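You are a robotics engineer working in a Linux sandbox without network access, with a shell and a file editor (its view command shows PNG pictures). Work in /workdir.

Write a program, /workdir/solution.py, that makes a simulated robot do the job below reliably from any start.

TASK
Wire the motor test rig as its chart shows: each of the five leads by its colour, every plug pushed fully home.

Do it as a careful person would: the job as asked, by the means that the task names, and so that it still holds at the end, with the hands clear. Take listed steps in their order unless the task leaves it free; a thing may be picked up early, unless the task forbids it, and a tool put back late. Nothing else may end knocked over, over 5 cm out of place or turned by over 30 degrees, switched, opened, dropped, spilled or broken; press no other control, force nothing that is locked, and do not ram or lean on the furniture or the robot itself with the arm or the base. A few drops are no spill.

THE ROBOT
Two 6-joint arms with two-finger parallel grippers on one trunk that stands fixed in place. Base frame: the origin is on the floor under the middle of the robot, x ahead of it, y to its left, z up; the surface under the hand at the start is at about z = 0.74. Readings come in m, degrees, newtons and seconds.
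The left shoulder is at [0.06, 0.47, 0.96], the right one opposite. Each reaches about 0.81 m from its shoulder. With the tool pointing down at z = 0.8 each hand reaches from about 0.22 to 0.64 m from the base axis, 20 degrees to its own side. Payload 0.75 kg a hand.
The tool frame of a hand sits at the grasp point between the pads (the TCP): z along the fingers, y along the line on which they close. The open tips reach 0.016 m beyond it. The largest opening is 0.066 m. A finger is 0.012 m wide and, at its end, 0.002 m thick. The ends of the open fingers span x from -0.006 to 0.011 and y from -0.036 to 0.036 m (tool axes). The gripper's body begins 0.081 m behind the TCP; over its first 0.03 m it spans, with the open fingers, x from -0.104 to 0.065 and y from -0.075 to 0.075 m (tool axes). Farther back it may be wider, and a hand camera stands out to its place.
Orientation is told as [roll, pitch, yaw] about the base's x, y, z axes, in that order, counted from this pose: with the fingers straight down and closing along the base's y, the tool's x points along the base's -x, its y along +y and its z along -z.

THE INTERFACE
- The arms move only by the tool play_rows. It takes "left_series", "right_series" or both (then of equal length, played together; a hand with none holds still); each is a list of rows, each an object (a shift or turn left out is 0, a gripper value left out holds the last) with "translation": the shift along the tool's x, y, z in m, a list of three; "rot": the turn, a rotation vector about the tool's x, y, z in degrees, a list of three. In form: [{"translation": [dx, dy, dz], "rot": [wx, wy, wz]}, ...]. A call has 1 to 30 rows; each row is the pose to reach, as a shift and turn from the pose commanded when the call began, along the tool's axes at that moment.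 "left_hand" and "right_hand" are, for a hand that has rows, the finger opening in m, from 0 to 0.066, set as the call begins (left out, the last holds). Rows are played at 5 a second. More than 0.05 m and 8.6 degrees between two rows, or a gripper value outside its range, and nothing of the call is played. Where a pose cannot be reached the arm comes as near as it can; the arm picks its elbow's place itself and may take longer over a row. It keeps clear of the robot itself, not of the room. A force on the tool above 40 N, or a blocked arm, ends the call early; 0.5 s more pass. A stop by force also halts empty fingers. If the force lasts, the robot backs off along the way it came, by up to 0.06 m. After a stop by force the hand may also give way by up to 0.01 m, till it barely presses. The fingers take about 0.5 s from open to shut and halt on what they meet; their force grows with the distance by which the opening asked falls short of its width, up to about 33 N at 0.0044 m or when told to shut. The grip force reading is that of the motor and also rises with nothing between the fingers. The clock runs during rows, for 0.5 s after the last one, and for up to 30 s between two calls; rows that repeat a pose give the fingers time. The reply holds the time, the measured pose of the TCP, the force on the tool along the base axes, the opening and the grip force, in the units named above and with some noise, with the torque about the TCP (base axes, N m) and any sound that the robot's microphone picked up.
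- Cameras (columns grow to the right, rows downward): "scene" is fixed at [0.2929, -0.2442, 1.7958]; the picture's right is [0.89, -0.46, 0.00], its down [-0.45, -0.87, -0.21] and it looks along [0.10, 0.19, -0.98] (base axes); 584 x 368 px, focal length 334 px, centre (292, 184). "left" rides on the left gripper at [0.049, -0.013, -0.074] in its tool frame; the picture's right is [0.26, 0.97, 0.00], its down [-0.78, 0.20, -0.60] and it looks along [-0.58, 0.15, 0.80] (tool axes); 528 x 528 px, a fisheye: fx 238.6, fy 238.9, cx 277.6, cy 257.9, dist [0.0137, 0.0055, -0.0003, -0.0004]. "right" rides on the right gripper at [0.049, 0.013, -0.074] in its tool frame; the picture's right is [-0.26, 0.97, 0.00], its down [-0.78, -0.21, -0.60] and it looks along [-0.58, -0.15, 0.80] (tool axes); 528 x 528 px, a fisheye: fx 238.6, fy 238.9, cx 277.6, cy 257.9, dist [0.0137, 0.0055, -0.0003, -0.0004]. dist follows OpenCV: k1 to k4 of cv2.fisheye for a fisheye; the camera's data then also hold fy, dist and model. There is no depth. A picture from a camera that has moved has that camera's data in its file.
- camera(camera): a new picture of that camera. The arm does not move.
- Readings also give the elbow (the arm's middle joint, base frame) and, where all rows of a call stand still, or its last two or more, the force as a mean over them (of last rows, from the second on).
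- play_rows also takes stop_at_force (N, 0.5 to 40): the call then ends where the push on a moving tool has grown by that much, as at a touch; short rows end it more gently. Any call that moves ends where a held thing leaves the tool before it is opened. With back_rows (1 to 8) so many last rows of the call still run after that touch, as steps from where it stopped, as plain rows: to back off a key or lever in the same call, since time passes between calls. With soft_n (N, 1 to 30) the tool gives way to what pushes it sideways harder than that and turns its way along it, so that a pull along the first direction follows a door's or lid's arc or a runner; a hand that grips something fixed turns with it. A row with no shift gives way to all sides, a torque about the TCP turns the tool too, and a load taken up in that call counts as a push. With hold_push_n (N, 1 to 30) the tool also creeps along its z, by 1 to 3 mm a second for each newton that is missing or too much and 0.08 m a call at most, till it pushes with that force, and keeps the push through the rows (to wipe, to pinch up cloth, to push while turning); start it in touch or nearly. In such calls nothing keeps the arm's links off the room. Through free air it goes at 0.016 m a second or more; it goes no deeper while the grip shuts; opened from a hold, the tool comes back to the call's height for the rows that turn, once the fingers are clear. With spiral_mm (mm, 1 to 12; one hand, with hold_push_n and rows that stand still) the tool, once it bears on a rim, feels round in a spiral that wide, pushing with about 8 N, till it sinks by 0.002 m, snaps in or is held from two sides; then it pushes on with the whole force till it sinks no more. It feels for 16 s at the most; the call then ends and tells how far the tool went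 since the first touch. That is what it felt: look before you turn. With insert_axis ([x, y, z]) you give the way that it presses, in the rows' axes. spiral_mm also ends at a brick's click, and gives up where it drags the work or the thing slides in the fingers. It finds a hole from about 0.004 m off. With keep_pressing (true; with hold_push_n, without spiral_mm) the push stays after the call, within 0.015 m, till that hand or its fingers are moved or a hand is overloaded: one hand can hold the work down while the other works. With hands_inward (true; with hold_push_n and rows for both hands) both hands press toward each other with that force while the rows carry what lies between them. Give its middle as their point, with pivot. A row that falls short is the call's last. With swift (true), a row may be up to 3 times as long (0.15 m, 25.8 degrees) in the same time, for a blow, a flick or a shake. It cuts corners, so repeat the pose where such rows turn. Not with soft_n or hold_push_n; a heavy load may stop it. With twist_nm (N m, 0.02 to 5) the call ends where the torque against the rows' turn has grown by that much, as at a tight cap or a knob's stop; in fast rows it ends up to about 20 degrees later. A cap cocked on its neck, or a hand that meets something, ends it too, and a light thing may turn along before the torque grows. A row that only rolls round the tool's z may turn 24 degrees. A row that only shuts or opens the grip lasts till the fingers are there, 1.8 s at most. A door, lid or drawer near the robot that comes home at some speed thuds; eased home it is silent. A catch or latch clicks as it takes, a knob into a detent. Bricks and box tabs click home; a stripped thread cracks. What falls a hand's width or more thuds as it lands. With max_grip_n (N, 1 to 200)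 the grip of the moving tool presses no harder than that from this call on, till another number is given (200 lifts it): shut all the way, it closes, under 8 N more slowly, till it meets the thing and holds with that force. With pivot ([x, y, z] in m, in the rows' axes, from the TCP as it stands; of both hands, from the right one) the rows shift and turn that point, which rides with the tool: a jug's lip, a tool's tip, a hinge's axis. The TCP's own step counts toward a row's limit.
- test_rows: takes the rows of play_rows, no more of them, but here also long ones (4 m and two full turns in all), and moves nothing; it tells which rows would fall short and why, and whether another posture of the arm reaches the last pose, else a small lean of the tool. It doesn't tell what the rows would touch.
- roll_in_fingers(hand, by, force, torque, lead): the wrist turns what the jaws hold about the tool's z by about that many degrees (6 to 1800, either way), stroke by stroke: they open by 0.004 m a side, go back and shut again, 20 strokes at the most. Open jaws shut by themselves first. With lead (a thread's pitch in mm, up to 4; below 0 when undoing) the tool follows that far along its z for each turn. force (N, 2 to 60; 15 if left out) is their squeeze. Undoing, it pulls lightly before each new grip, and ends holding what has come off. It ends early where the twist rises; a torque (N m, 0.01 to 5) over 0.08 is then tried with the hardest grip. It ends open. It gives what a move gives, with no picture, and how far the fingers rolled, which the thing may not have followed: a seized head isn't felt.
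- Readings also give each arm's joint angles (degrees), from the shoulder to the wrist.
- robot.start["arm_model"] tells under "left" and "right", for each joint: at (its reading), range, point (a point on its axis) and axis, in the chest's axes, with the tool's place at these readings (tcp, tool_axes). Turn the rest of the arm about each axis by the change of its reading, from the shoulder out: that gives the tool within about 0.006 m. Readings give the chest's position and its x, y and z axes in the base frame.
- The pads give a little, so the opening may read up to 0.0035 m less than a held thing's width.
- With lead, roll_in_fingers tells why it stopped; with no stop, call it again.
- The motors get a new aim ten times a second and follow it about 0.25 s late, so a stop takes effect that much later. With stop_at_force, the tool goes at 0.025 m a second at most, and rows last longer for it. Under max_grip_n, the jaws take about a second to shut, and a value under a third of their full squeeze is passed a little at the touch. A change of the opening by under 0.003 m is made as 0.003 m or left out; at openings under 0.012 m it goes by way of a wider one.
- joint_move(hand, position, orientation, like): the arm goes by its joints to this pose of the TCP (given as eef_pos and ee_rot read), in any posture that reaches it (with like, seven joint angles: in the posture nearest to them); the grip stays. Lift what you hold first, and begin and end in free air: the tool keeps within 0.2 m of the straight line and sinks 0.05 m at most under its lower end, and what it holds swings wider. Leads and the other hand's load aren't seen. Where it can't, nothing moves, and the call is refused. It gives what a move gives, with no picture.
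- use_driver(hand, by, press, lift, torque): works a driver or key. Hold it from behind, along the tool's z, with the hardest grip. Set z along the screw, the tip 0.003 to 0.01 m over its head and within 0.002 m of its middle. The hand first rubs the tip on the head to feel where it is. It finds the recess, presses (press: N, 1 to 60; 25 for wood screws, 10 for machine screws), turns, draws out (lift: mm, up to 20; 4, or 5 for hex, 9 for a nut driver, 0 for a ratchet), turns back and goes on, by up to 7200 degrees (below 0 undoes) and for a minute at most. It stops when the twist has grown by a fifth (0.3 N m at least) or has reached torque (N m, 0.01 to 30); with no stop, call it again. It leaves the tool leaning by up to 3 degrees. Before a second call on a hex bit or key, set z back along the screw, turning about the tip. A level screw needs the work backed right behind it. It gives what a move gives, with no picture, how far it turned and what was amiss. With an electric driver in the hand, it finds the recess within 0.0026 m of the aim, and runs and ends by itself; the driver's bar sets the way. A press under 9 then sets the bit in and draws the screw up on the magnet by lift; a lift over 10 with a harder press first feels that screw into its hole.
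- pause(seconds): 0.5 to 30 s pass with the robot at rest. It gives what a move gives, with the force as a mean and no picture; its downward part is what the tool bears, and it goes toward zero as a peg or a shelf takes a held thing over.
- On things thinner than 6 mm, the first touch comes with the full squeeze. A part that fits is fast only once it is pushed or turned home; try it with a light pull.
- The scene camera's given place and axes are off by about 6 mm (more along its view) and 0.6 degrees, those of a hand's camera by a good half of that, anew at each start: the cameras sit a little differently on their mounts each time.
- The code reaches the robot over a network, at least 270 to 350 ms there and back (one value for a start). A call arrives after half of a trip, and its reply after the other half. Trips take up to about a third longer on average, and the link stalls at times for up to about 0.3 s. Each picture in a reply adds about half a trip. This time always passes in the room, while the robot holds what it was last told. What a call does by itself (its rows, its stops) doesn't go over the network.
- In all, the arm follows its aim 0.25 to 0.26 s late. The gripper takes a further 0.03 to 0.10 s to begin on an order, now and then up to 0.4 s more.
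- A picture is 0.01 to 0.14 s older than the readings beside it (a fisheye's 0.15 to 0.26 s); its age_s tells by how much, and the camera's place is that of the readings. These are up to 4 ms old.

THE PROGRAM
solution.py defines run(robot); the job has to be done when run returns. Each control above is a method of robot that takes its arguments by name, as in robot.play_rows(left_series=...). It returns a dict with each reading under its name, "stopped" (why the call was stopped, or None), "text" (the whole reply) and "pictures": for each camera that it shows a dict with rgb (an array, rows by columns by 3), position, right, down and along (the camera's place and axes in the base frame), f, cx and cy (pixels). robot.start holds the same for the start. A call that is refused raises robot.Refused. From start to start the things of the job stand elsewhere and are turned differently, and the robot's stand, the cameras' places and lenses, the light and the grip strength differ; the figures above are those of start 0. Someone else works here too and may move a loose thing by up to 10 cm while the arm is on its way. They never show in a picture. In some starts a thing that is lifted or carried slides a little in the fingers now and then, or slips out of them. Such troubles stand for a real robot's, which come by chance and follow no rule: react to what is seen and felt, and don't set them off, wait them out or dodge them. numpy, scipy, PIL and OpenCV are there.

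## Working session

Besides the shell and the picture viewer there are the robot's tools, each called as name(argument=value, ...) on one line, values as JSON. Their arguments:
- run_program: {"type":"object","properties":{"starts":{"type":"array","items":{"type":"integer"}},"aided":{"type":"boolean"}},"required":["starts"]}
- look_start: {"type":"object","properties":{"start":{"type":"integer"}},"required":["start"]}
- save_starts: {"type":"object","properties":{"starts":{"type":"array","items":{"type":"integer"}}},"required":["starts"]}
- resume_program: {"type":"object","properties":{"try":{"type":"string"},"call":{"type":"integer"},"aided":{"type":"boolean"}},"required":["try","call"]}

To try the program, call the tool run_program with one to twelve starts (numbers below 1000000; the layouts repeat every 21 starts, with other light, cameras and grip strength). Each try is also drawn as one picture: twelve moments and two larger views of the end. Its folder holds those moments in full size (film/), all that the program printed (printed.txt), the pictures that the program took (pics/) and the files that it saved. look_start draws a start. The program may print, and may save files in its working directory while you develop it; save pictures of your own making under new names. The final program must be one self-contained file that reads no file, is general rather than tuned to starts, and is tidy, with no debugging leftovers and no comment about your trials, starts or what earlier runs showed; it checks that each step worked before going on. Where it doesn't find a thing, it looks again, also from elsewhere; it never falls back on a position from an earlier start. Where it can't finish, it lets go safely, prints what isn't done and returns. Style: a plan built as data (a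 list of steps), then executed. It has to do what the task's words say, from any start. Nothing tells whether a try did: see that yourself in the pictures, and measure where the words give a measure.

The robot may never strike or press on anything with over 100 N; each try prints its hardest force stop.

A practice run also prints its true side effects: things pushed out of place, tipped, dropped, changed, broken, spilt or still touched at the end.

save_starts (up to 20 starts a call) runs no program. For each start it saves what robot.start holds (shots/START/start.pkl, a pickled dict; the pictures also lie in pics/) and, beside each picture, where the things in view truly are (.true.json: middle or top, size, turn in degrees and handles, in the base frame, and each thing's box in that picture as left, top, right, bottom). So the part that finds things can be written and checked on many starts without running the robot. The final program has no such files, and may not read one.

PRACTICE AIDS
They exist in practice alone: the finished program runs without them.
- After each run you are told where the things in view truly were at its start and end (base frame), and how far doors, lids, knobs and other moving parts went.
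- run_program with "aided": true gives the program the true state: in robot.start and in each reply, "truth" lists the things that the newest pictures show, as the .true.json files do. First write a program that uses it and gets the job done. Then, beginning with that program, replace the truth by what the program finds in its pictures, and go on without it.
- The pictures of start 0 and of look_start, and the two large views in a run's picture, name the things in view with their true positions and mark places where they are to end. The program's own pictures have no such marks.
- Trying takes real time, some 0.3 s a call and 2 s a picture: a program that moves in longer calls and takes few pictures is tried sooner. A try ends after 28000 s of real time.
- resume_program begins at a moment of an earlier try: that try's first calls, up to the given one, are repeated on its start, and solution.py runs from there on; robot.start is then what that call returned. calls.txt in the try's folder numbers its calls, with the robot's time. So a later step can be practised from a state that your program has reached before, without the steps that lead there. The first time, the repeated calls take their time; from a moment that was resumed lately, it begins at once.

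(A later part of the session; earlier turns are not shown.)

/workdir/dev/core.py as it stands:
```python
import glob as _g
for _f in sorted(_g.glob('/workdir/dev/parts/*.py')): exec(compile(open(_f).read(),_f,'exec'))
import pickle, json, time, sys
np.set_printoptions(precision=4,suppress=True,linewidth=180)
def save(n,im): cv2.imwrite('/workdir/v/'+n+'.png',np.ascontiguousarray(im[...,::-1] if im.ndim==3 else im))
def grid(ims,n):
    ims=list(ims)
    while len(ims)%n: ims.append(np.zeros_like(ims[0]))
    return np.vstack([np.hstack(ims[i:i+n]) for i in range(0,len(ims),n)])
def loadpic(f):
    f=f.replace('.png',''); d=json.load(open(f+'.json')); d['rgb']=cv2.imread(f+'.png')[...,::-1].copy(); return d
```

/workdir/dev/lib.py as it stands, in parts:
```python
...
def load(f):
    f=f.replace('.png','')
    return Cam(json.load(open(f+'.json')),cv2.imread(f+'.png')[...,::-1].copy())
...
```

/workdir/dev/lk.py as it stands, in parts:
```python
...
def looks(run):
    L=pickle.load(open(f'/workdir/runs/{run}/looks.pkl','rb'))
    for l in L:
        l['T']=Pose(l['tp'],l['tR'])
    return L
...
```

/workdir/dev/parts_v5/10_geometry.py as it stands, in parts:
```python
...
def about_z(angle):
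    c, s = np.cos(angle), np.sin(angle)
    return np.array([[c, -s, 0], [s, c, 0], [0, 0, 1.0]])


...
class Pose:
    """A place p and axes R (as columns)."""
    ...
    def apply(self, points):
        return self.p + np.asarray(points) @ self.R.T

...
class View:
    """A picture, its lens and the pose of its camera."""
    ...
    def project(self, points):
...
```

```bash
cd /workdir; sed -n 1,330p dev/parts/50_job.py
```

```text
# ---------------------------------------------------------------- grips

FINGERTIP = np.array([[0.0096, 0, 0.016], [-0.0007, 0, 0.016]])
TIP_WIDTH = np.ptp(FINGERTIP[:, 0])
FINGERS = np.array([[x, side * (0.015 + 0.43 * back), 0.016 - back] for back in np.arange(0, 0.051, 0.01)
                    for x in (0.0096 + 0.21 * back, -0.0007 - 0.1 * back) for side in (1, -1)])
TIP, TAIL = np.array([PIN_TIP, 0, 0]), np.array([TAIL_END, 0, 0])
BEND = np.array([-0.2, 0, 0])  # a loose lead lies in a U that turns this far behind its plugs
TILTS, ROLLS = np.radians([30, 25, 35, 20, 40, 45, 15, 50]), np.radians([0, 6, 12, 18, 24, -6, -12])
SWIVELS = np.radians([0, 12, -12, 24, -24])
HOVER, OVER_PLUG, OVER_LEAD, TUG = 0.058, 0.017, 0.005, 0.07

# swivel: by which the shutting fingers turn the plug; ahead: of the body's middle;
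# raised: the fingertips' height over the plug's underside.
Grip = namedtuple("Grip", "tilt swivel ahead opening raised", defaults=(0.0, -0.002, 0.026, 0.0015))
Load = namedtuple("Load", "colour pose")
Way = namedtuple("Way", "cost hand grip")


def tool_on(plug, grip):
    """The tool's pose for this grip on a plug."""
    R = tool_axes(heading(plug) + grip.swivel, grip.tilt + np.arcsin(plug.R[2, 0]))
    lowest = min(FINGERTIP @ R.T, key=lambda corner: corner[2])
    return Pose(plug.p + grip.ahead * plug.R[:, 0] + [0, 0, grip.raised - LYING_Z] - lowest, R)


def hover_over(plug, grip):
    """Where the hand looks at a plug before it goes down: above it, and outside the row of plugs in the rig."""
    tool = tool_on(plug, grip._replace(raised=HOVER))
    return tool.shifted([min(-0.042 - tool.apply(FINGERS)[:, 0].max(), 0), 0, 0])


def held_by(grip):
    """A plug's pose in the tool frame for this grip."""
    plug = lying(0, 0, 0)
    return tool_on(plug, grip).inverse() @ plug


def squared(held):
    """A held plug lies flat between the pads."""
    return Pose(held.p * [1, 0, 1], about_y(np.arctan2(-held.R[2, 0], held.R[0, 0])))


def leads_at(photo, plug, grip, along, across, up):
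    """How much a photo shows of leads on a grid of places round a grip, the plug itself apart."""
    places = np.stack(np.meshgrid(grip.ahead + along, across, up), -1).reshape(-1, 3)
    pixels = photo.view.project(Pose(plug.p, about_z(heading(plug) + grip.swivel)).apply(places))
    own = cv2.convexHull(photo.view.project(plug.apply(PLUG_BODY * [1.1, 1.15, 1.15])).astype(np.float32))
    beside = [cv2.pointPolygonTest(own, (float(u), float(v)), False) < 0 for u, v in pixels]
    return sample(photo.leads, pixels[None])[0] * beside


def crowding(photos, plug, grip):
    """The share of the fingers' way that leads on the mat take up; higher ones show elsewhere in each photo."""
    along, out = np.linspace(-0.002, 0.009, 6), np.linspace(0.0075, grip.opening / 2 + 0.003, 9)
    return np.min([leads_at(photo, plug, grip, along, np.r_[out, -out], [-0.003]) for photo in photos], 0).mean()


def entry_over(photo, plug, grip):
    """How far to the left of a plug shut fingers best go down between the leads that hang over it."""
    def cost(aside):
        taken = leads_at(photo, plug, grip, np.linspace(0, 0.009, 3), aside + np.linspace(-0.002, 0.002, 3),
                         np.arange(0.012, 0.046, 0.004))
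        return taken.mean() + 8 * abs(aside)

    return min((0, 0.004, -0.004, 0.007, -0.007), key=cost)


def holds_on(photos, path, sure, colour):
    """Where a traced lead can be pinched and drawn away from the plug at its start: (cost, the place, the pull)."""
    space = np.mgrid[-0.008:0.0081:0.004, -0.012:0.0121:0.004, 0:0.0301:0.005].reshape(3, -1).T
    for k in range(3, min(len(path) - 1, 26)):
        way = unit(path[k + 1] - path[k - 1])
        pull = TUG * unit(way * [1, 1, 0])
        if sure[k - 1:k + 2].min() > 0.6 and abs(way[2]) < 0.6 and -0.31 < (path[k] + pull)[0] < -0.06:
            place = lying(*path[k, :2], wrap(2 * np.arctan2(way[1], way[0])) / 2, path[k, 2])
            beside = taken_by_others(photos, colour, place.apply(space)).sum()
            ahead = taken_by_others(photos, colour, np.linspace(place.apply(space), place.apply(space) + pull, 6)).sum(1)
            yield 0.1 * k + beside + 0.2 * ahead.max(), place, pull


# ---------------------------------------------------------------- the job

# Viewpoints of the left hand, mirrored for the right one: x, y, z, and yaw, tilt and roll in degrees.
CALIBRATION_VIEWS = ((-0.14, 0.14, 0.17, 0, 45, -15), (-0.12, 0.2, 0.15, -15, 30, 0), (-0.08, 0.12, 0.11, 10, 40, 0),
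                     (-0.1, 0.25, 0.13, -25, 40, 10), (-0.16, 0.1, 0.12, 20, 50, 0), (-0.09, 0.18, 0.1, 0, 35, 0))
SURVEY_VIEWS = ((-0.15, 0.11, 0.15, 0, 13, 0), (-0.15, 0.3, 0.15, 0, 10, 0))
FURTHER_VIEWS = ((-0.07, 0.27, 0.12, 0, 12, 0), (-0.15, 0.03, 0.12, -20, 22, 0), (-0.07, 0.1, 0.12, 0, 22, 0),
                 (-0.13, 0.42, 0.15, 20, 5, 0), (-0.24, 0.34, 0.15, 0, 5, 0), (-0.24, 0.12, 0.15, 0, 8, 0))
# Viewpoints on a socket: x, the way to the hand's own side, z and the tilt in degrees.
SOCKET_VIEWS = ((-0.04, -0.02, 0.12, 35), (-0.04, 0.04, 0.11, 35), (-0.07, 0.01, 0.1, 45))

# Leads that have to cross others go in late, so that they come to lie on top.
LEAD_ORDER = ("red", "yellow", "blue", "purple", "black")
STANDOFF, HALF_WAY, NEARLY_HOME, HOME = 0.028, 0.0075, 0.0105, PIN_LENGTH - 0.0013
# The pin tries for the hole at these offsets (mm, to the hand's own side and up); each group starts with a new look.
PROBES = (((0, 0), (0, 0), (0, 1.1), (0, -1.1)), ((0, 0), (1.3, 0), (0, 2), (0, -2), (-1.3, 0), (1, 0.8), (0, -0.8)))
PUSHES = (12, 15, 18, 21)
DETOUR = 6  # what a direct way may cost above the best one before the plug is laid down nearer instead
RELAYS = [Way(((tilt - 0.3) / 0.4) ** 2, hand, Grip(tilt))
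          for hand in HANDS for tilt in np.radians(range(-30, 61, 10))]


class Job:
    """What is known of the rig and the leads, and the actions that the plan's steps name."""

    def __init__(self, robot):
        self.calibration = Calibration()
        self.arms = {hand: Arm(robot, hand, self.calibration) for hand in HANDS}
        self.loose = {colour: [] for colour in CHART}
        self.cluttered = np.zeros(MAT.shape[:2], bool)
        self.seated = set()     # sockets whose plugs have snapped home
        self.confirmed = set()  # those of them that have been inspected since the last one went in
        self.half_in = set()    # sockets whose plugs need another push
        self.failed_picks = Counter()  # by colour, since the last good one
        self.failed_grips = Counter()  # by colour and place along the plug
        self.reseats = Counter()       # by socket

    def open_sockets(self, colour):
        return [s for s in SOCKETS_OF[colour] if s not in self.seated | self.half_in]

    # ------------------------------------------------------------ looking

    def look(self, arm):
        """Take a photo and note the loose plugs in it; those that should show and don't lose credit."""
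        photo = arm.look()
        pixels, clear = mat_in_sight(photo.view)
        clear &= sample(photo.fingers, pixels) < 0.5
        self.cluttered[clear] = sample(photo.leads, pixels)[clear] > 0.5
        seen = [self.reconciled(s) for s in find_plugs(photo) if is_loose(photo.view, s)]
        for known in self.loose.values():
            known[:] = [s._replace(score=0.6 * s.score) if clear[mat_cell(s.pose)] else s for s in known]
        for sighting in seen:
            self.remember(sighting)
        return photo, seen

    def reconciled(self, sighting):
        """A sighting, unless a better one had the same plug the other way round."""
        for old in self.loose[sighting.colour]:
            if same_place(old.pose, sighting.pose) and old.score > sighting.score \
                    and old.pose.R[:, 0] @ sighting.pose.R[:, 0] < -0.9:
                return old._replace(score=sighting.score)
        return sighting

    def remember(self, sighting):
        self.forget(sighting.colour, sighting.pose)
        self.loose[sighting.colour].append(sighting)

    def forget(self, colour, plug):
        self.loose[colour] = [s for s in self.loose[colour] if not same_place(s.pose, plug)]

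    def loose_plugs(self, colour):
        """The likeliest poses of a lead's loose plugs, from left to right."""
        likely = sorted(self.loose[colour], key=lambda s: -s.score)[:len(self.open_sockets(colour))]
        return sorted((s.pose for s in likely), key=lambda plug: -plug.p[1])

    @staticmethod
    def own_side(hand, x, y, z, yaw, tilt, roll):
        side = SIDE[hand]
        return Pose([x, y * side, z], tool_axes(*np.radians([yaw * side, tilt, roll * side])))

    def rest_pose(self, hand):
        return self.calibration.base() @ self.own_side(hand, 0.33, 0.35, 0.96, 0, 10, 0)

    def take(self, hand):
        """This hand's arm, once the other one is out of its way."""
        for other in HANDS:
            if other != hand:
                self.park(other)
        return self.arms[hand]

    def ready(self, hand):
        self.arms[hand].jump(self.rest_pose(hand))

    def park(self, hand):
        arm, rest = self.arms[hand], self.rest_pose(hand)
        if np.linalg.norm(arm.pose.p - rest.p) > 0.04:
            arm.travel(rest)

    def calibrate(self, hand):
        """Find the camera's seat on the hand, then the rig, from as many viewpoints as it takes."""
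        arm, pending, sighted, mount = self.take(hand), [], 0, None
        for viewpoint in CALIBRATION_VIEWS:
            pose = self.own_side(hand, *viewpoint)
            if arm.strain(pose) == np.inf:
                continue
            arm.travel(pose, opening=0.066)
            pending.append(arm.photograph())
            if mount is None and len(pending) > 1:
                mount = fit_mount([view for view, _ in pending], arm.given_mount, arm.opening)
            if mount is not None:
                arm.mount = mount
                sighted += sum(arm.sight(view, q) for view, q in pending)
                pending = []
            if sighted >= 3:
                return
        raise Setback(f"the {hand} camera can't make out " + ("its fingers" if mount is None else "the rig"))

    def look_from(self, hand, viewpoint):
        """A photo from a viewpoint; None if the hand doesn't get there."""
        pose = self.own_side(hand, *viewpoint)
        if self.arms[hand].strain(pose) == np.inf:
            return None
        self.take(hand).travel(pose, opening=0.066)
        return self.look(self.arms[hand])[0]

    def look_over(self, x, y, z, tilt, hands=HANDS):
        """A photo from a place, by the hand and with the roll that get there most easily."""
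        options = [(hand, (x, SIDE[hand] * y, z, 0, tilt, roll)) for roll in (0, -12, -24) for hand in hands]
        return self.look_from(*min(options, key=lambda o: self.arms[o[0]].strain(self.own_side(o[0], *o[1]))))

    def survey(self, hand):
        for viewpoint in SURVEY_VIEWS:
            self.look_from(hand, viewpoint)

    def search(self, colour, count):
        """Look from more and more places until so many loose plugs of a lead are known."""
        middle = SOCKET_Y[SOCKETS_OF[colour]].mean()
        for viewpoints in (SURVEY_VIEWS, FURTHER_VIEWS):
            for hand in sorted(HANDS, key=lambda hand: -SIDE[hand] * middle):
                for viewpoint in viewpoints:
                    if len(self.loose[colour]) < count:
                        self.look_from(hand, viewpoint)

    # ------------------------------------------------------------ choosing

    def would_cover(self, colour, other):
        """Whether a lead, once wired, would hang over a plug of another one that has a long way to go."""
        own, others = SOCKET_Y[SOCKETS_OF[colour]], SOCKET_Y[SOCKETS_OF[other]]
        return np.abs(own[:, None] - others).min() > 0.2 and any(
            own.min() - 0.04 < plug.p[1] < own.max() + 0.04 for plug in self.loose_plugs(other))

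    def lead_order(self):
        """The leads still to wire; each waits for those that it would cover."""
        colours = [c for c in LEAD_ORDER if not self.seated.issuperset(SOCKETS_OF[c])]
        return sorted(colours, key=lambda c: max(k + 0.5 * (other != c) for k, other in enumerate(colours)
                                                 if other == c or self.would_cover(c, other)))

    def next_end(self, colour):
        """The socket to fill next and its plug: the shortest way that doesn't lay the lead over its other plug."""
        sockets, plugs = self.open_sockets(colour), self.loose_plugs(colour)
        if len(plugs) == 1:
            return min(sockets, key=lambda s: abs(SOCKET_Y[s] - plugs[0].p[1])), plugs[0]

        def cost(k):
            inward = (SOCKET_Y[sockets[k]] - plugs[1 - k].p[1]) * (2 * k - 1)
            return abs(SOCKET_Y[sockets[k]] - plugs[k].p[1]) + (inward > -0.04)

        k = min((0, 1), key=cost)
        return sockets[k], plugs[k]

    def best_roll(self, arm, socket, held):
        """The roll about the pin with which an arm reaches a socket most easily: (cost, roll)."""
        def cost(roll):
            poses = (plug_at(socket, depth, roll) @ held.inverse() for depth in (PIN_LENGTH, -STANDOFF))
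            return max(arm.strain(pose) for pose in poses) + (roll / 0.3) ** 2

        return min((cost(roll), roll) for roll in -SIDE[arm.hand] * ROLLS)

    def ways_into(self, socket):
        """The hands and tilts that can put a plug into a socket, easiest first."""
        ways = []
        for hand, arm in self.arms.items():
            lever = abs(SOCKET_Y[socket] - self.calibration.base().apply(shoulder_of(hand))[1])
            for tilt in TILTS:
                cost = ((tilt - TILTS[0]) / 0.22) ** 2 + (max(lever - 0.44, 0) / 0.04) ** 2
                ways.append(Way(cost + self.best_roll(arm, socket, held_by(Grip(tilt)))[0], hand, Grip(tilt)))
        if min(ways).cost == np.inf:
            raise Setback("the socket is out of reach")
        return sorted(way for way in ways if way.cost < min(ways).cost + DETOUR)

    def fingers_fit(self, tool):
        """Whether the open fingers keep off the rig's front and the plugs in it."""
        plugs = [[x, SOCKET_Y[s], HOLE_Z] for s in self.seated | self.half_in for x in np.arange(-0.045, 0, 0.005)]
        x, y, z = tool.inverse().apply(np.reshape(plugs, (-1, 3))).T
        back = FINGERTIP[0, 2] - z
        near = (back > -0.007) & (x < 0.017 + 0.21 * back) & (x > -0.008 - 0.1 * back) & (np.abs(y) < 0.021 + 0.43 * back)
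        return tool.apply(FINGERS)[:, 0].max() < -0.003 and not near.any()

    def strain_along(self, arm, *tools):
        return max(arm.strain(tool) for tool in tools) if all(map(self.fingers_fit, tools)) else np.inf

    def easiest_pick(self, plug, ways):
        """Of these ways the best one once picking this plug up is counted in."""
        def with_pick(way, swivel):
            arm, grip = self.arms[way.hand], way.grip._replace(swivel=swivel)
            strain = self.strain_along(arm, tool_on(plug, grip), tool_on(plug, grip._replace(raised=OVER_PLUG)),
                                       hover_over(plug, grip))
            return Way(way.cost + strain + (swivel / 0.3) ** 2, way.hand, grip)

        return min(with_pick(way, swivel) for way in ways for swivel in SWIVELS)

    def free_spot(self, arm, near, ways=None):
        """A clear place near a pose to lay the held plug down; if ways are given, one of them reaches it with ease.

        Once let go, the plug may swing into line with the bend of its lead.
        """
        room = cv2.distanceTransform(np.uint8(~self.cluttered), cv2.DIST_L2, 5) * MAT_CELL
        grid, bend = np.s_[80:-35:10, ::10], near.apply(BEND)
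        spots = MAT[grid].reshape(-1, 3)
        cost = np.hypot(2 * (spots[:, 0] - near.p[0]), spots[:, 1] - near.p[1]) + 8 * np.maximum(0.025 - room[grid].ravel(), 0)
        for swing in (1, 0):
            for x, y, _ in spots[np.argsort(cost)]:
                in_line = np.arctan2(y - bend[1], x - bend[0])
                for yaw in in_line.clip(-1, 1) + np.radians([0, -20, 20, -40, 40]):
                    spot, swung = lying(x, y, yaw), lying(x, y, yaw + swing * (in_line - yaw))
                    if arm.strain(spot @ arm.load.pose.inverse()) < 2:
                        if ways is None or self.easiest_pick(swung, ways).cost < ways[0].cost + DETOUR / 2:
                            return spot
                        break
        raise Setback("there is no place to lay the plug down")

    # ------------------------------------------------------------ fetching a plug

    def wire(self, colour):
        """Bring both plugs of a lead home."""
        while not self.seated.issuperset(SOCKETS_OF[colour]):
            stuck = self.half_in.intersection(SOCKETS_OF[colour])
            if stuck:
                self.reseat(min(stuck))
            else:
                self.plug_in(colour)

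    def plug_in(self, colour):
        """Bring one more plug of a lead to its socket, by way of the mat if one grip won't do."""
        self.search(colour, len(self.open_sockets(colour)))
        for _ in range(8):
            self.search(colour, 1)
```

```bash
cd /workdir; sed -n 331,660p dev/parts/50_job.py
```

```text
            if not self.loose[colour]:
                self.tug(colour, None)
                continue
            socket, plug = self.next_end(colour)
            ways = self.ways_into(socket)
            way = self.easiest_pick(plug, ways)
            direct = way.cost < ways[0].cost + DETOUR
            if not direct:
                way = self.easiest_pick(plug, RELAYS)
            if way.cost == np.inf or self.failed_picks[colour] >= 2:
                self.tug(colour, plug)
            elif self.pick(arm := self.take(way.hand), colour, plug, way.grip):
                if direct and self.best_roll(arm, socket, arm.load.pose)[0] < np.inf:
                    return self.insert(arm, socket)
                self.lay_down(arm, self.free_spot(arm, plug, ways))
        raise Setback("the plug couldn't be picked up")

    def pick(self, arm, colour, plug, grip):
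        """Take a plug off the mat; False if it isn't where it was or the grip fails.

        The fingers go down shut and open just over the plug, which parts the leads that hang there.
        """
        arm.travel(hover_over(plug, grip), opening=0)
        above, plug = self.find_again(arm, colour, plug)
        if plug is None:
            return False
        tool = tool_on(plug, grip._replace(raised=OVER_PLUG))
        aside = entry_over(above, plug, grip) * tool.R[:, 1]
        arm.glide(hover_over(plug, grip).shifted(aside), tool.shifted(aside))
        arm.glide(tool, stride=0.002, opening=grip.opening)
        photos = above, arm.look()
        plug = plug_from_close(photos, colour, plug)
        if plug is None or not any(self.pinch(arm, plug, g) for g in self.grips_for(photos, colour, plug, grip)):
            self.failed_picks[colour] += 1
            arm.glide(arm.pose.shifted([0, 0, 0.03]))
            return False
        self.forget(colour, plug)
        arm.load = Load(colour, squared(arm.pose.inverse() @ plug))
        back = -0.024 * about_z(heading(plug) + grip.swivel)[:, 0]
        back[0] = min(back[0], -0.045 - plug.apply([TIP, TAIL])[:, 0].max())
        arm.glide(arm.pose.shifted(0.3 * back + [0, 0, 0.005]), arm.pose.shifted(back + [0, 0, 0.012]), stride=0.006)
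        arm.glide(arm.pose.shifted([0, 0, TRAVEL_HEIGHT - arm.pose.p[2]]), stride=0.02)
        if caught_lead(arm.photograph()[0].at(arm.mount), colour, arm.load.pose, arm.opening):
            self.failed_picks[colour] += 2
            self.lay_down(arm, plug.shifted(back))
            return False
        self.failed_picks[colour] = 0
        return True

    def find_again(self, arm, colour, plug):
        """A photo from over a plug, and its pose if it still lies as it did, if partly hidden."""
        photo, seen = self.look(arm)
        near = [s for s in seen if s.colour == colour and np.linalg.norm((s.pose.p - plug.p)[:2]) < 0.03]
        sighting = max(near, key=lambda s: s.score) if near else examine(photo, colour, plug, CLOSE_SPREAD)
        self.forget(colour, plug)
        if sighting.score < 0.15:
            return photo, None
        self.remember(sighting)
        step = plug.step_to(sighting.pose)
        return photo, sighting.pose if np.linalg.norm(step[:2]) < 0.015 and abs(step[5]) < 0.25 else None

    def grips_for(self, photos, colour, plug, grip):
        """The grip that keeps the fingers best off other leads, low and then over them, or the other way round."""
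        grips = [grip._replace(ahead=ahead, opening=opening) for ahead in (-0.002, -0.005, 0.001, -0.008)
                 for opening in (0.026, 0.02 + 0.012 * abs(grip.swivel))]
        grip = min(grips, key=lambda g: crowding(photos, plug, g) + 3 * abs(g.ahead + 0.002) + 2 * (0.026 - g.opening)
                   + 0.15 * self.failed_grips[colour, g.ahead])
        raised = grip._replace(raised=OVER_LEAD)
        yield from (raised, grip) if crowding(photos, plug, grip) > 0.1 else (grip, raised)
        self.failed_grips[colour, grip.ahead] += 1

    def pinch(self, arm, plug, grip):
        """Lower the fingers round a plug and shut them; they open again unless they hold just the plug."""
        tool = tool_on(plug, grip)
        arm.glide(tool.shifted([0, 0, OVER_PLUG - 0.002 - grip.raised]), tool, stride=0.004, opening=grip.opening)
        miss = arm.pose.p - tool.p
        if miss[2] + grip.raised > LYING_Z + 0.0015:
            return False
        if miss[2] > 0.001 or np.linalg.norm(miss[:2]) > 0.0025:
            arm.glide(tool.shifted(np.r_[-0.5 * miss[:2].clip(-0.003, 0.003), miss[2] - 0.0005]), stride=0.002)
        arm.grip(0)
        if GRIPPED[0] < arm.opening < (GRIPPED_ON_EDGE if abs(plug.R[2, 1]) > 0.4 else GRIPPED[1]):
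            return True
        arm.grip(grip.opening)
        return False

    def lay_down(self, arm, spot):
        tool = spot @ arm.load.pose.inverse()
        arm.travel(tool.shifted([0, 0, 0.012]))
        arm.glide(tool.shifted([0, 0, 0.0015]), stride=0.004)
        arm.grip(0.024)
        self.remember(Sighting(arm.load.colour, spot, 0.7))
        arm.load = None
        arm.glide(tool.shifted([0, 0, HOVER]), stride=0.012)
        self.look(arm)

    def holds(self, colour, plug):
        """Where a lead can be got hold of, as followed from the loose plug or else from its end in the rig."""
        fixed = [plug_at(s, PIN_LENGTH) for s in SOCKETS_OF[colour] if s not in self.open_sockets(colour)]
        known = [end.p[1] for end in fixed + [plug] if end]
        if not known:
            raise Setback("no plug of this lead is in sight")
        margin = 0.08 if plug else 0.2
        places = zip((-0.11, -0.19) * 3, np.linspace(max(known) + margin, min(known) - margin, 6))
        photos, found = list(filter(None, [self.look_over(x, y, 0.13, 10) for x, y in places])), []
        if plug:
            found += holds_on(photos, *trace_lead(photos, colour, plug, LEAD_LENGTH / 2), colour)
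        if fixed and not found:
            path, sure = trace_lead(photos, colour, fixed[0], LEAD_LENGTH)
            found += holds_on(photos, path[::-1], sure[::-1], colour)
        return found

    def tug(self, colour, plug):
        """Draw a plug that is hidden or can't be gripped where it lies into the open by its lead."""
        self.failed_picks[colour] = 0
        holds, options = self.holds(colour, plug), []
        if plug:
            self.forget(colour, plug)
        for (cost, place, pull), hand, tilt, about in product(holds, HANDS, np.radians([2, -15, 15, 30]), (0, np.pi)):
            grip = Grip(tilt, ahead=-np.copysign(TIP_WIDTH / 2, tilt), raised=max(place.p[2] - 0.005, 0.0005))
            tool = tool_on(lying(*place.p[:2], heading(place) + about), grip)
            strain = self.strain_along(self.arms[hand], tool, tool.shifted([0, 0, HOVER]), tool.shifted(pull))
            options.append((cost + strain + (tilt / 0.3) ** 2 + about, hand, tool, pull))
        cost, hand, tool, pull = min(options, key=lambda option: option[0], default=[np.inf] * 4)
        if cost == np.inf:
            raise Setback("the lead can't be got hold of")
        arm = self.take(hand)
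        arm.travel(tool.shifted([0, 0, HOVER]), opening=0.018)
        arm.look()
        arm.glide(tool.shifted([0, 0, 0.012]), tool, stride=0.004)
        arm.grip(0)
        arm.glide(tool.shifted(0.1 * pull + [0, 0, 0.004]), tool.shifted(pull + [0, 0, 0.004]), stride=0.006)
        arm.grip(0.018)
        arm.glide(arm.pose.shifted([0, 0, HOVER]), stride=0.012)
        self.loose[colour] = []
        self.look_over(-0.12, (tool.p + pull)[1], 0.12, 10, [hand])

    # ------------------------------------------------------------ plugging it in

    @staticmethod
    def tool_at(arm, socket, depth, roll):
        return plug_at(socket, depth, roll) @ arm.load.pose.inverse()

    @staticmethod
    def depth_of(arm):
        return (arm.pose @ arm.load.pose).apply(TIP)[0] - SOCKET_X

    def insert(self, arm, socket):
        """Line the pin up with the socket, feel it in and push it home."""
        roll = self.best_roll(arm, socket, arm.load.pose)[1]
        for move, offsets in zip((arm.travel, arm.glide), PROBES):
            move(self.showing_pose(arm, socket, roll))
            self.check_load(arm)
            for aside, up in np.array(offsets) / 1000:
                if self.probe(arm, socket, roll, [0, SIDE[arm.hand] * aside, arm.aim_high + up]):
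                    arm.aim_high = np.clip(arm.aim_high + 0.4 * up, -0.0008, 0.0008)
                    return self.push_home(arm, socket, roll)
        raise Setback("the pin doesn't find the hole")

    def showing_pose(self, arm, socket, roll):
        """Short of the socket, and so low that the camera sees the plug's nose against the plate under it."""
        tool = self.tool_at(arm, socket, -STANDOFF, roll)
        eye, nose = (tool @ arm.mount).p, plug_at(socket, -STANDOFF).apply([BODY_END, 0, LYING_Z])
        backdrop = nose[2] - nose[0] * (nose[2] - eye[2]) / (nose[0] - eye[0])
        return tool.shifted([0, 0, min(SOCKET_Z - SOCKET_RADIUS - 0.003 - backdrop, 0)])

    def check_load(self, arm):
        """See how the plug lies in the fingers now."""
        (colour, before), photo = arm.load, arm.look()
        photo.view = photo.view.at(arm.mount)
        held, agreement = fit_held_plug(photo, colour, before, arm.opening)
        if arm.opening < GRIPPED[0] or agreement < 0.3 or np.linalg.norm(before.step_to(held)[3:]) > 0.22:
            raise Setback("the plug has slipped in the fingers")
        arm.load = Load(colour, held)

    def probe(self, arm, socket, roll, offset):
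        """Lead the pin gently to the hole; True if it goes in. A touch on the socket tells where the tip is."""
        far, near, inside = (self.tool_at(arm, socket, depth, roll).shifted(offset) for depth in (-0.008, -0.0025, 0.0035))
        arm.settle(far)
        arm.snapped = False
        arm.settle(near)
        arm.glide(inside, stride=0.004)
        touch = self.depth_of(arm)
        for force, least in ((3, -0.0005), (8, 0.0018)):
            if self.depth_of(arm) < least:
                break
            self.push(arm, socket, roll, force)
        if self.depth_of(arm) > 0.005:
            return True
        sight_line = unit(arm.load.pose.apply(TIP) - arm.mount.p)
        error = np.clip(-0.6 * touch / (arm.pose.R @ sight_line)[0], -0.002, 0.004)
        arm.load = arm.load._replace(pose=arm.load.pose.shifted(error * sight_line))
        return False

    def push(self, arm, socket, roll, force):
        depth = min(self.depth_of(arm) + 0.0025, PIN_LENGTH)
        arm.press(self.tool_at(arm, socket, depth, roll), arm.load.pose.apply(TIP), force)

    def push_home(self, arm, socket, roll):
        """Push harder and harder until the plug snaps in or the fingers slide along it, and let go."""
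        try:
            for force in PUSHES:
                if not arm.snapped and self.depth_of(arm) < PIN_LENGTH + 0.003:
                    self.push(arm, socket, roll, force)
            arm.press(self.tool_at(arm, socket, min(self.depth_of(arm), PIN_LENGTH), roll), arm.load.pose.p, 0, rows=4)
        except Halted as halt:
            print(f"the push into {SOCKETS[socket]} ended early: {halt}")
        (self.seated if arm.snapped else self.half_in).add(socket)
        self.confirmed.clear()
        arm.load = None
        arm.grip(0.021)
        arm.glide(arm.pose.shifted(about_x(roll) @ [-0.012, 0, 0.03]))
        self.look(arm)
        if socket not in self.seated:
            raise Setback("no snap was heard, so the plug needs a closer look")

    def reseat(self, socket):
        """Take hold of a plug that isn't home and push it on; if it sticks far out, pull it out and start anew."""
        depth = self.measure(socket) or HALF_WAY
        if socket not in self.half_in:
            return
        anew = depth < NEARLY_HOME or self.reseats[socket] % 2
        self.reseats[socket] += 1
        way = self.ways_into(socket)[0]
        arm, held = self.take(way.hand), held_by(way.grip)
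        roll = self.best_roll(arm, socket, held)[1]
        plug = plug_at(socket, depth, roll)
        arm.travel((plug @ held.inverse()).shifted(about_x(roll) @ [-0.006, 0, 0.022]), opening=way.grip.opening)
        arm.look()
        arm.glide(plug @ held.inverse(), stride=0.004)
        arm.grip(0)
        self.half_in.remove(socket)
        if arm.opening < GRIPPED[0]:
            raise Setback("there is no plug to grip")
        arm.load, arm.snapped = Load(WIRING[socket], squared(arm.pose.inverse() @ plug)), False
        if anew:
            arm.glide(self.tool_at(arm, socket, -STANDOFF, roll), stride=0.004)
            self.insert(arm, socket)
        else:
            self.push_home(arm, socket, roll)

    def inspect(self, socket):
        if socket not in self.confirmed:
            self.measure(socket)

    def measure(self, socket):
        """How deep a plug sits in a socket, None if that doesn't show; its neighbours are checked on the way."""
        hand, readings = self.ways_into(socket)[0].hand, []
        for x, aside, z, tilt in SOCKET_VIEWS:
            photo = self.look_over(x, SOCKET_Y[socket] + SIDE[hand] * aside, z, tilt, [hand])
            depths = {s: pin_depth(photo, s) for s in WIRING if photo and abs(SOCKET_Y[s] - photo.view.pose.p[1]) < 0.11}
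            self.confirmed |= {s for s in self.seated if (depths.get(s) or 0) > HOME + 0.0004}
            if socket in self.confirmed:
                return depths[socket]
            readings += [] if depths.get(socket) is None else [depths[socket]]
        if len(readings) < 2:
            self.confirmed |= self.seated & {socket}
            return None
        depth = np.median(readings)
        for sockets, member in ((self.seated, depth > HOME), (self.confirmed, depth > HOME), (self.half_in, 0 < depth <= HOME)):
            (sockets.add if member else sockets.discard)(socket)
        return depth

    def recover(self):
        """Back away from the rig and lay down whatever is held."""
        for arm in self.arms.values():
            try:
                if arm.load and self.depth_of(arm) > -0.02:
                    arm.glide(arm.pose.shifted([-0.025 - self.depth_of(arm), 0, 0]), stride=0.004)
                if arm.load and arm.opening > 0.006:
                    self.lay_down(arm, self.free_spot(arm, lying(-0.11, arm.pose.p[1], 0)))
                elif arm.opening < 0.016:
                    arm.load = None
                    arm.grip(0.026)
            except Setback as setback:
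                print(f"the {arm.hand} hand couldn't free itself: {setback}")


# ---------------------------------------------------------------- the plan

Step = namedtuple("Step", "action subject tries", defaults=(3,))

PREPARATION = [Step("ready", "left"), Step("ready", "right"), Step("calibrate", "left"), Step("survey", "left"),
               Step("calibrate", "right"), Step("survey", "right")]
INSPECTION = [Step("inspect", socket) for socket in sorted(WIRING)]
FINISH = [Step("park", hand) for hand in HANDS]


def wiring_steps(job):
    """Lead by lead, both plugs in turn."""
    return [Step("wire", colour, tries=6) for colour in job.lead_order()]


def attempt(job, step):
    for _ in range(step.tries):
        try:
            getattr(job, step.action)(step.subject)
            return True
        except Setback as setback:
            print(f"{step.action} {step.subject}: {setback}")
            job.recover()
    return False


def execute(job, plan):
    """Do the steps in turn; True if all worked."""
    return all([attempt(job, step) for step in plan])


def run(robot):
    job = Job(robot)
    if execute(job, PREPARATION):
        for _ in range(3):
            execute(job, wiring_steps(job) + INSPECTION)
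            if job.confirmed == set(WIRING):
                break
    job.recover()
    execute(job, FINISH)
    missing = [f"{WIRING[socket]} in {SOCKETS[socket]}" for socket in sorted(set(WIRING) - job.confirmed)]
    print("Not done: " + ", ".join(missing) if missing else "All ten plugs are home.")
```

```bash
cd /workdir; ls shots | tr '\n' ' '; echo; ls runs | tr '\n' ' '; echo; ls shots/20 shots/20/pics 2>/dev/null; ls runs/016_start54 | head -30; cat dev/b2.sh; cat dev/sh.py; cat dev/logger.py
```

```text
0 1 10 11 12 13 14 15 16 17 18 19 2 3 4 5 6 7 8 9 
002_start0 003_start0 003_start3 004_start0 005_start0 006_start0 007_start0 008_start2 009_start0 009_start2 010_start0 010_start2 010_start3 010_start5 011_start0 011_start1 011_start2 011_start3 011_start4 011_start5 012_start10 012_start11 012_start12 012_start13 012_start14 012_start15 012_start16 012_start4 012_start6 012_start7 012_start8 012_start9 013_start0 013_start1 013_start12 013_start15 013_start16 013_start17 013_start18 013_start19 013_start2 013_start20 013_start3 013_start4 014_start0 015_start24 015_start26 015_start27 015_start28 015_start29 015_start30 015_start31 015_start33 015_start36 015_start37 015_start38 015_start41 016_start42 016_start43 016_start44 016_start46 016_start49 016_start52 016_start53 016_start54 016_start55 016_start56 016_start60 016_start61 
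calls.txt
film
film.png
lift120.jpg
lift143.jpg
lift168.jpg
lift200.jpg
lift250.jpg
lift269.jpg
lift297.jpg
lift321.jpg
lift34.jpg
lift59.jpg
lift84.jpg
log.txt
looks.pkl
pics
printed.txt
solution.py
#!/bin/bash
# b2.sh run from to : condensed log between call numbers
awk -v a=$2 -v b=$3 '$1>=a && $1<=b' /workdir/runs/$1/log.txt | grep -E "PLUG_IN|TUG|trace|CAUGHT|UNCONF|moved$|close None|pinch| pick |probe|RECOVER|SEARCH|RESEAT|lay_down|!!|insert |grip 0 ${4:+|$4}" | sed -E 's/^ *([0-9]+) +[0-9]+ +/\1 /; s/ +/ /g; s/\[ /[/g; s/ p-?[0-9.]+ r-?[0-9]+ tilt/ t/; s/\[.heard: snap.\]/SNAP/; s/ (left|right) (red|black|yellow|blue|purple)$//; s/([0-9])\.[0-9]*/\1/g; s/ p-?[01] r-?[0-9]+//; s/ \[-2 26 1\]//; s/ sw 0//; s/^[0-9]+ (probe|pinch|moved|entry|!! SNAP|insert)/\1/; s/^[0-9]+ grip 0 0 .*/g/; s/ y -?[0-9]+ roll/ r/; s/ sure 0//' | grep -v '^g$' | cut -c1-90 | awk '/PLUG_IN|RECOVER/{printf "\n%s",$0;next}{printf " | %s",$0}'; echo
from lk import *
# usage: sh.py run n1 n2 ... : whole pictures, upright
run=sys.argv[1]; ims=[]
for n in map(int,sys.argv[2:]):
    l=at(run,n); im=(255*(view(l).rgb/200).clip(0,1)**0.7).astype(np.uint8)[::-1,::-1][168:,24:504].copy(); cv2.putText(im,str(l['n']),(5,20),0,0.7,(255,255,0),2); ims.append(im)
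save('a',grid(ims,3 if len(ims)>4 else 2))


# ---- development logger
import pickle as _pk, time as _time, sys as _sys, traceback as _tb
_L = open('log.txt', 'w'); _S = dict(n=0, truth=None, clock=0, job=None, looks=[], pic=None, last=None); _CAP = 700
np.set_printoptions(precision=1, suppress=True, linewidth=200)
def _log(*a): print(f"{_S['n']:3d} {_S['clock']:5.0f}", *a, file=_L, flush=True)
def _pp(P): return f"{P.p*1000} y{np.degrees(heading(P)):.0f} p{np.degrees(np.arcsin(P.R[2,0])):.1f} r{np.degrees(np.arcsin(P.R[2,1])):.0f}"
class _Cap(Exception): pass
class _Spy:
    def __init__(s, r): s.r = r; s.start = r.start; s.Refused = r.Refused
    def __getattr__(s, k):
        def f(**kw):
            if _S['n'] >= _CAP: raise _Cap()
            r = getattr(s.r, k)(**kw); _S['n'] += 1; _S['clock'] = r.get('clock', _S['clock']); _S['last'] = r
            if 'truth' in r: _S['truth'] = r['truth']
            ex = [l for l in r['text'].split('\n') if 'reach' in l or not l.startswith(('left', 'right', 'chest', 'clock', 'head', 'taken', 'stops so'))]
            if ex: _log('      !!', ex)
            return r
        return f
def _wrap(owner, name, after, before=None):
    old = owner[name] if isinstance(owner, dict) else getattr(owner, name)
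    def new(*a, **k):
        if before: before(*a, **k)
        r = old(*a, **k)
        if after: after(r, *a, **k)
        return r
    if isinstance(owner, dict): owner[name] = new
    else: setattr(owner, name, new)
def _err(arm, pose):
    e = pose.step_to(arm.pose); F = np.array(_S['last'].get(arm.hand + '_mean force', _S['last'][arm.hand + '_contact_force']))
    return f"err {e[:3]*1000} {np.degrees(e[3:])} dq {' '.join('%.2f' % v for v in np.degrees(arm.q-arm.command))} F {F}"
def _looked(ph, arm):
    v = ph.view
    _S['looks'].append(dict(n=_S['n'], hand=arm.hand, pic={k: x for k, x in v.picture.items() if k != 'rgb'}, jpg=cv2.imencode('.png', v.rgb)[1], p=v.pose.p, R=v.pose.R, tp=arm.pose.p, tR=arm.pose.R, q=arm.q,
                            truth=_S['truth'], rig=arm.calibration.values[:4] + Calibration.RIG_GUESS, opening=arm.opening))
    t = [t for t in _S['truth'] or [] if 'plug' in t['name']]
    if t:
        t = min(t, key=lambda t: np.linalg.norm(arm.calibration.base().apply(t['centre']) - arm.pose.p))
        _log('      true', t['name'][:6], arm.calibration.base().apply(t['centre']) * 1000, t['centre'], t['yaw'] - 90, t['tilt'])
_wrap(Arm, 'look', _looked)
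def _sight_before(arm, v, q): _S['before'] = arm.calibration.pose(arm.hand, q)
def _sight_after(r, arm, v, q):
    e = _S['before'].step_to(arm.calibration.pose(arm.hand, q)); _log('    sight', arm.hand, r, e[:3] * 1000, np.degrees(e[3:]))
_wrap(Arm, 'sight', _sight_after, _sight_before)
_wrap(Arm, 'travel', lambda r, a, p, *x, **k: _log('  travel', a.hand, p.p * 1000, _err(a, p)))
_wrap(Arm, 'jump', lambda r, a, p, *x, **k: _log('  jump', a.hand, p.p * 1000, _err(a, p)))
_wrap(Arm, 'glide', lambda r, a, *p, **k: _log('  glide', p[-1].p * 1000, _err(a, p[-1])))
_wrap(Arm, 'press', lambda r, a, p, pt, f, **k: _log('  press', f, 'x', round(p.apply(pt)[0] * 1000, 1), 'tip', a.pose.apply(pt) * 1000, _err(a, p)))
_wrap(Arm, 'grip', lambda r, a, o, **k: _log('  grip', o, a.opening, a.pose.p * 1000))
_wrap(Job, 'look', lambda r, j, a, **k: r[1] and _log('    saw', *[f"{s.colour} {(s.pose.p*1000).round()} {np.degrees(heading(s.pose)):.0f} {s.score:.2f};" for s in r[1]]))
_wrap(Job, 'plug_in', None, lambda j, s: _log('PLUG_IN', s, j.open_sockets(s)))
_wrap(Job, 'search', None, lambda j, c, n: len(j.loose[c]) < n and _log('SEARCH', c, n))
_wrap(Job, 'lead_order', lambda r, j: _log('ORDER', *r))
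_wrap(Job, 'inspect', lambda r, j, s: s not in j.confirmed and _log('UNCONFIRMED', s))
_wrap(Job, 'tug', lambda r, j, c, p: _log(' tugged'), lambda j, c, p: _log('TUG', c, p and _pp(p)))
_wrap(globals(), 'trace_lead', lambda r, *a: (_log(' trace', r[0][0] * 1000, 'to', r[0][-1] * 1000, 'sure', r[1].mean()), _S['looks'][-1].update(path=r[0], sure=r[1])))
_wrap(Job, 'measure', lambda r, j, s: _log(' measured', s, r and round(r * 1000, 1)))
def _caught_after(r, v, c, p, o):
    if r: _log('  CAUGHT')
    cv2.imwrite(f"{'caught' if r else 'lift'}{_S['n']}.jpg", v.rgb[..., ::-1])
_wrap(globals(), 'caught_lead', _caught_after)
_wrap(Job, 'reseat', None, lambda j, s: _log('RESEAT', WIRING[s], s))
_wrap(Job, 'pick', lambda r, j, a, *x, **k: _log(' picked', r and _pp(Pose([0, 0, 0], DOWN) @ a.load.pose)), lambda j, a, c, p, t, **k: _log(' pick', a.hand, c, _pp(p), 'tilt', round(np.degrees(t.tilt)), 'sw', round(np.degrees(t.swivel))))
_wrap(Job, 'pinch', lambda r, j, a, p, g: (_log('  pinch', r, _pp(p), np.array(g[2:]) * 1000), _S['looks'][-1].update(plug=(p.p, p.R))))
_wrap(Job, 'lay_down', None, lambda j, a, s: _log(' lay_down', _pp(s)))
_wrap(Job, 'probe', lambda r, j, a, s, roll, h: _log(' probe', r, '%.1f,%.1f' % (h[1] * 1000, h[2] * 1000), a.hand, WIRING[s]))
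_wrap(Job, 'insert', lambda r, *a: _log(' inserted'), lambda j, a, s: _log(' insert', s, 'y', SOCKET_Y[s], 'roll', np.degrees(j.best_roll(a, s, a.load.pose)[1]).round()))
_wrap(Job, 'recover', None, lambda j: _log('RECOVER', repr(_sys.exception())))
_wrap(globals(), 'fit_mount', lambda r, v, m, o: _log('mount', r and m.step_to(r) * 1000))
_wrap(globals(), 'pin_depth', lambda r, v, s: _log('    depth', s, r and round(r * 1000, 1)))
_wrap(globals(), 'entry_over', lambda r, *a: r and _log('  entry', r * 1000))
_wrap(globals(), 'plug_from_close', lambda r, ph, c, g: _log('  close', r and _pp(r), 'from', _pp(g)))
_wrap(Job, 'find_again', lambda r, *a: r[1] is None and _log('  moved'))
def _held_after(r, v, c, g, o):
    d = g.inverse() @ r[0]; _log('    held', _pp(d), 'tip', (d.apply([PIN_TIP, 0, 0]) - [PIN_TIP, 0, 0]) * 1000, round(r[1], 2), o)
    _S['looks'][-1].update(colour=c, anchor=(g.p, g.R), held=(r[0].p, r[0].R))
_wrap(globals(), 'fit_held_plug', _held_after)
_run = run
def run(robot):
    t = _time.time()
    try: _run(_Spy(robot))
    except _Cap: print('CAPPED')
    finally:
        _log('real', round(_time.time() - t), 'cpu', round(_time.process_time())); _pk.dump(_S['looks'], open('looks.pkl', 'wb'))
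```

look_start(start=20)

```text
clock: 0.0
left_eef_pos: [0.3468, 0.0612, 1.0171]
left_ee_rot: [0.9, 0.6, -0.3]
left_contact_force: [1.0, 0.2, -0.6]
left_wrist_torque: [-0.01, -0.03, 0.0]
left_opening: 0.0661
left_finger_force: 0.1
left_joint angles: [54.9, 30.8, 0.0, 53.6, 0.0, 96.8, 54.6]
left_elbow: [0.177, 0.303, 1.1869]
right_eef_pos: [0.312, -0.2788, 1.1313]
right_ee_rot: [-0.5, 0.6, 0.1]
right_contact_force: [-1.2, -0.6, -0.7]
right_wrist_torque: [-0.01, -0.03, 0.02]
right_opening: 0.0661
right_finger_force: 0.2
right_joint angles: [37.2, -6.2, 0.0, 83.4, 0.0, 103.6, 37.1]
right_elbow: [0.0809, -0.454, 1.2649]
chest position: [-0.0002, -0.0002, 0.9598]
chest axes: [[1.0, 0.0, 0.0], [0.0, 1.0, 0.0], [0.0, 0.0, 1.0]]
pictures: runs/017_start20/pics/000_scene.png, runs/017_start20/pics/000_right.png, runs/017_start20/pics/000_left.png
```

View /workdir/runs/017_start20/pics/000_scene.png

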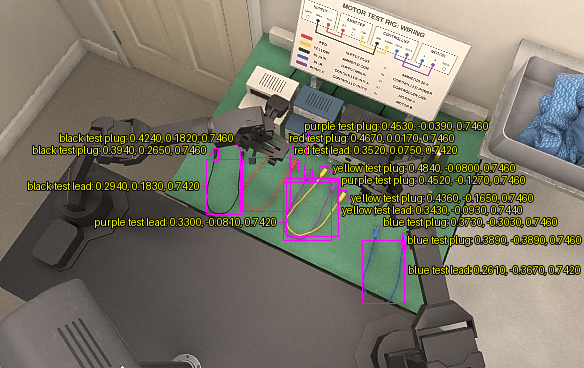

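```bash
cd /workdir; cat dev/lk.py; ls runs/016_start54/pics | head -8; ls runs/013_start20 runs/015_start41 | head -50 | tr '\n' ' '
```

```text
from core import *
def looks(run):
    L=pickle.load(open(f'/workdir/runs/{run}/looks.pkl','rb'))
    for l in L:
        l['T']=Pose(l['tp'],l['tR'])
    return L
def view(l):
    p=dict(l['pic']); p['rgb']=cv2.imdecode(l['jpg'],1); return View(p,Pose(l['p'],l['R']))
def crop(v,c,w,h,z,g=0.7):
    M=np.array([[z,0,-z*(c[0]-w/2)+(z-1)/2],[0,z,-z*(c[1]-h/2)+(z-1)/2]],float)
    im=cv2.warpAffine(v.rgb,M,(int(w*z),int(h*z)),flags=cv2.INTER_CUBIC); return (255*(im/190).clip(0,1)**g).astype(np.uint8),M
def dots(im,M,px,col=(255,255,0)):
    for p in px: cv2.circle(im,tuple((M@np.r_[p,1]).round().astype(int)),1,col,-1)
def heldpic(l,z=3):
    v=view(l); im,M=crop(v,v.project(l['T'].apply([0.008,0,0.012]))+[0,-5],80,110,z)
    if 'held' in l:
        P=l['T']@Pose(*l['held']); dots(im,M,v.project(P.apply(np.vstack([plug_outline(v,P).points[::3],[PIN_TIP,0,0]]))))
    cv2.putText(im,str(l['n']),(5,20),0,0.6,(255,255,0),2); return im
def true_plug(l,origin):
    P=l['T']@Pose(*l['anchor'])
    t=min((t for t in l['truth'] if t['name']==l['colour']+' test plug'),key=lambda t:np.linalg.norm(np.array(t['centre'])-origin-P.p))
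    return np.array(t['centre'])-origin,t['yaw']-90,t['tilt']-90
def at(run,n):
    L=looks(run) if run not in _C else _C[run]; _C[run]=L
    return min(L,key=lambda l:abs(l['n']-n))
_C={}
def origin(l): return l['rig'][:3]
def truths(l):
    B=Pose(l['rig'][:3],about_z(l['rig'][3])).inverse()
    return [(t['name'].split()[0],B.apply(t['centre']),t['yaw']-90,t['tilt']-90) for t in l['truth'] or [] if 'plug' in t['name']]
def zoom(l,p,w=130,z=2.4):
    v=view(l); im,M=crop(v,v.project(np.array(p)/1000),w,w,z); cv2.putText(im,str(l['n']),(5,20),0,0.6,(255,255,0),2); return im
def true_origin(L):
    P=np.array([t['centre'] for l in L for t in l['truth'] or [] if 'plug' in t['name'] and abs(t['centre'][2]-0.788)<0.0006 and abs(t['yaw']-90)<3 and t['name'][:3]!='bla' and t['centre'][0]>L[-1]['rig'][0]-0.03])
    y0=L[-1]['rig'][1]; k=np.abs(P[:,1,None]-y0-SOCKET_Y).argmin(1)
    return np.array([np.median(P[:,0])+0.0142,np.median(P[:,1]-SOCKET_Y[k]),0.74])
def true_plugs(l,o):
    return [(t['name'].split()[0],np.array(t['centre'])-o,t['yaw']-90,t['tilt']-90) for t in l['truth'] or [] if 'plug' in t['name']]
def photo(l,tool=False):
    v=view(l); vt=v.at(l['T'].inverse()@v.pose); return Photo(vt if tool else v,finger_mask(vt,l['opening']))
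000_left.json
000_left.png
000_right.json
000_right.png
000_scene.json
000_scene.png
005_left.json
005_left.png
runs/013_start20: calls.txt caught202.png caught239.png caught427.png film film.png log.txt looks.pkl pics printed.txt solution.py  runs/015_start41: calls.txt film film.png log.txt looks.pkl pics printed.txt solution.py 
```

```bash
cd /workdir/dev; cat core.py; cat > t57.py <<'E'
from lk import *
import glob, json
ims=[]
runs=sorted(glob.glob('/workdir/runs/016_*'))+['/workdir/runs/015_start41','/workdir/runs/013_start20','/workdir/runs/015_start24','/workdir/runs/015_start30']
for r in runs:
    L=looks(r.split('/')[-1]); rig=L[-1]['rig']; B=Pose(rig[:3],about_z(rig[3]))
    j=json.load(open(r+'/pics/000_scene.json'))
    pic=dict(j); pic['rgb']=cv2.imread(r+'/pics/000_scene.png')[...,::-1].copy()
    if not ims: print(j)
    v=View(pic)
    y,z=np.meshgrid(np.linspace(0.26,-0.26,390),np.linspace(0.46,0.1,270))
    P=np.stack([0.17+0.2*(z-0.1),y,z],-1)
    im=cv2.remap(pic['rgb'],*v.project(B.apply(P)).astype(np.float32).transpose(2,0,1),cv2.INTER_CUBIC)
    cv2.putText(im,r.split('start')[-1],(5,20),0,0.6,(255,0,0),2); ims.append(im)
save('a',grid(ims,4))
E
python t57.py
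```

```text
import glob as _g
for _f in sorted(_g.glob('/workdir/dev/parts/*.py')): exec(compile(open(_f).read(),_f,'exec'))
import pickle, json, time, sys
np.set_printoptions(precision=4,suppress=True,linewidth=180)
def save(n,im): cv2.imwrite('/workdir/v/'+n+'.png',np.ascontiguousarray(im[...,::-1] if im.ndim==3 else im))
def grid(ims,n):
    ims=list(ims)
    while len(ims)%n: ims.append(np.zeros_like(ims[0]))
    return np.vstack([np.hstack(ims[i:i+n]) for i in range(0,len(ims),n)])
def loadpic(f):
    f=f.replace('.png',''); d=json.load(open(f+'.json')); d['rgb']=cv2.imread(f+'.png')[...,::-1].copy(); return d
{'position': [-0.1335, 0.0155, 1.4904], 'right': [0.2066, -0.9784, 0.0], 'down': [-0.8044, -0.1699, -0.5692], 'along': [0.5569, 0.1176, -0.8222], 'f': 233.0, 'cx': 292.0, 'cy': 184.0, 'age_s': 0.03}
```

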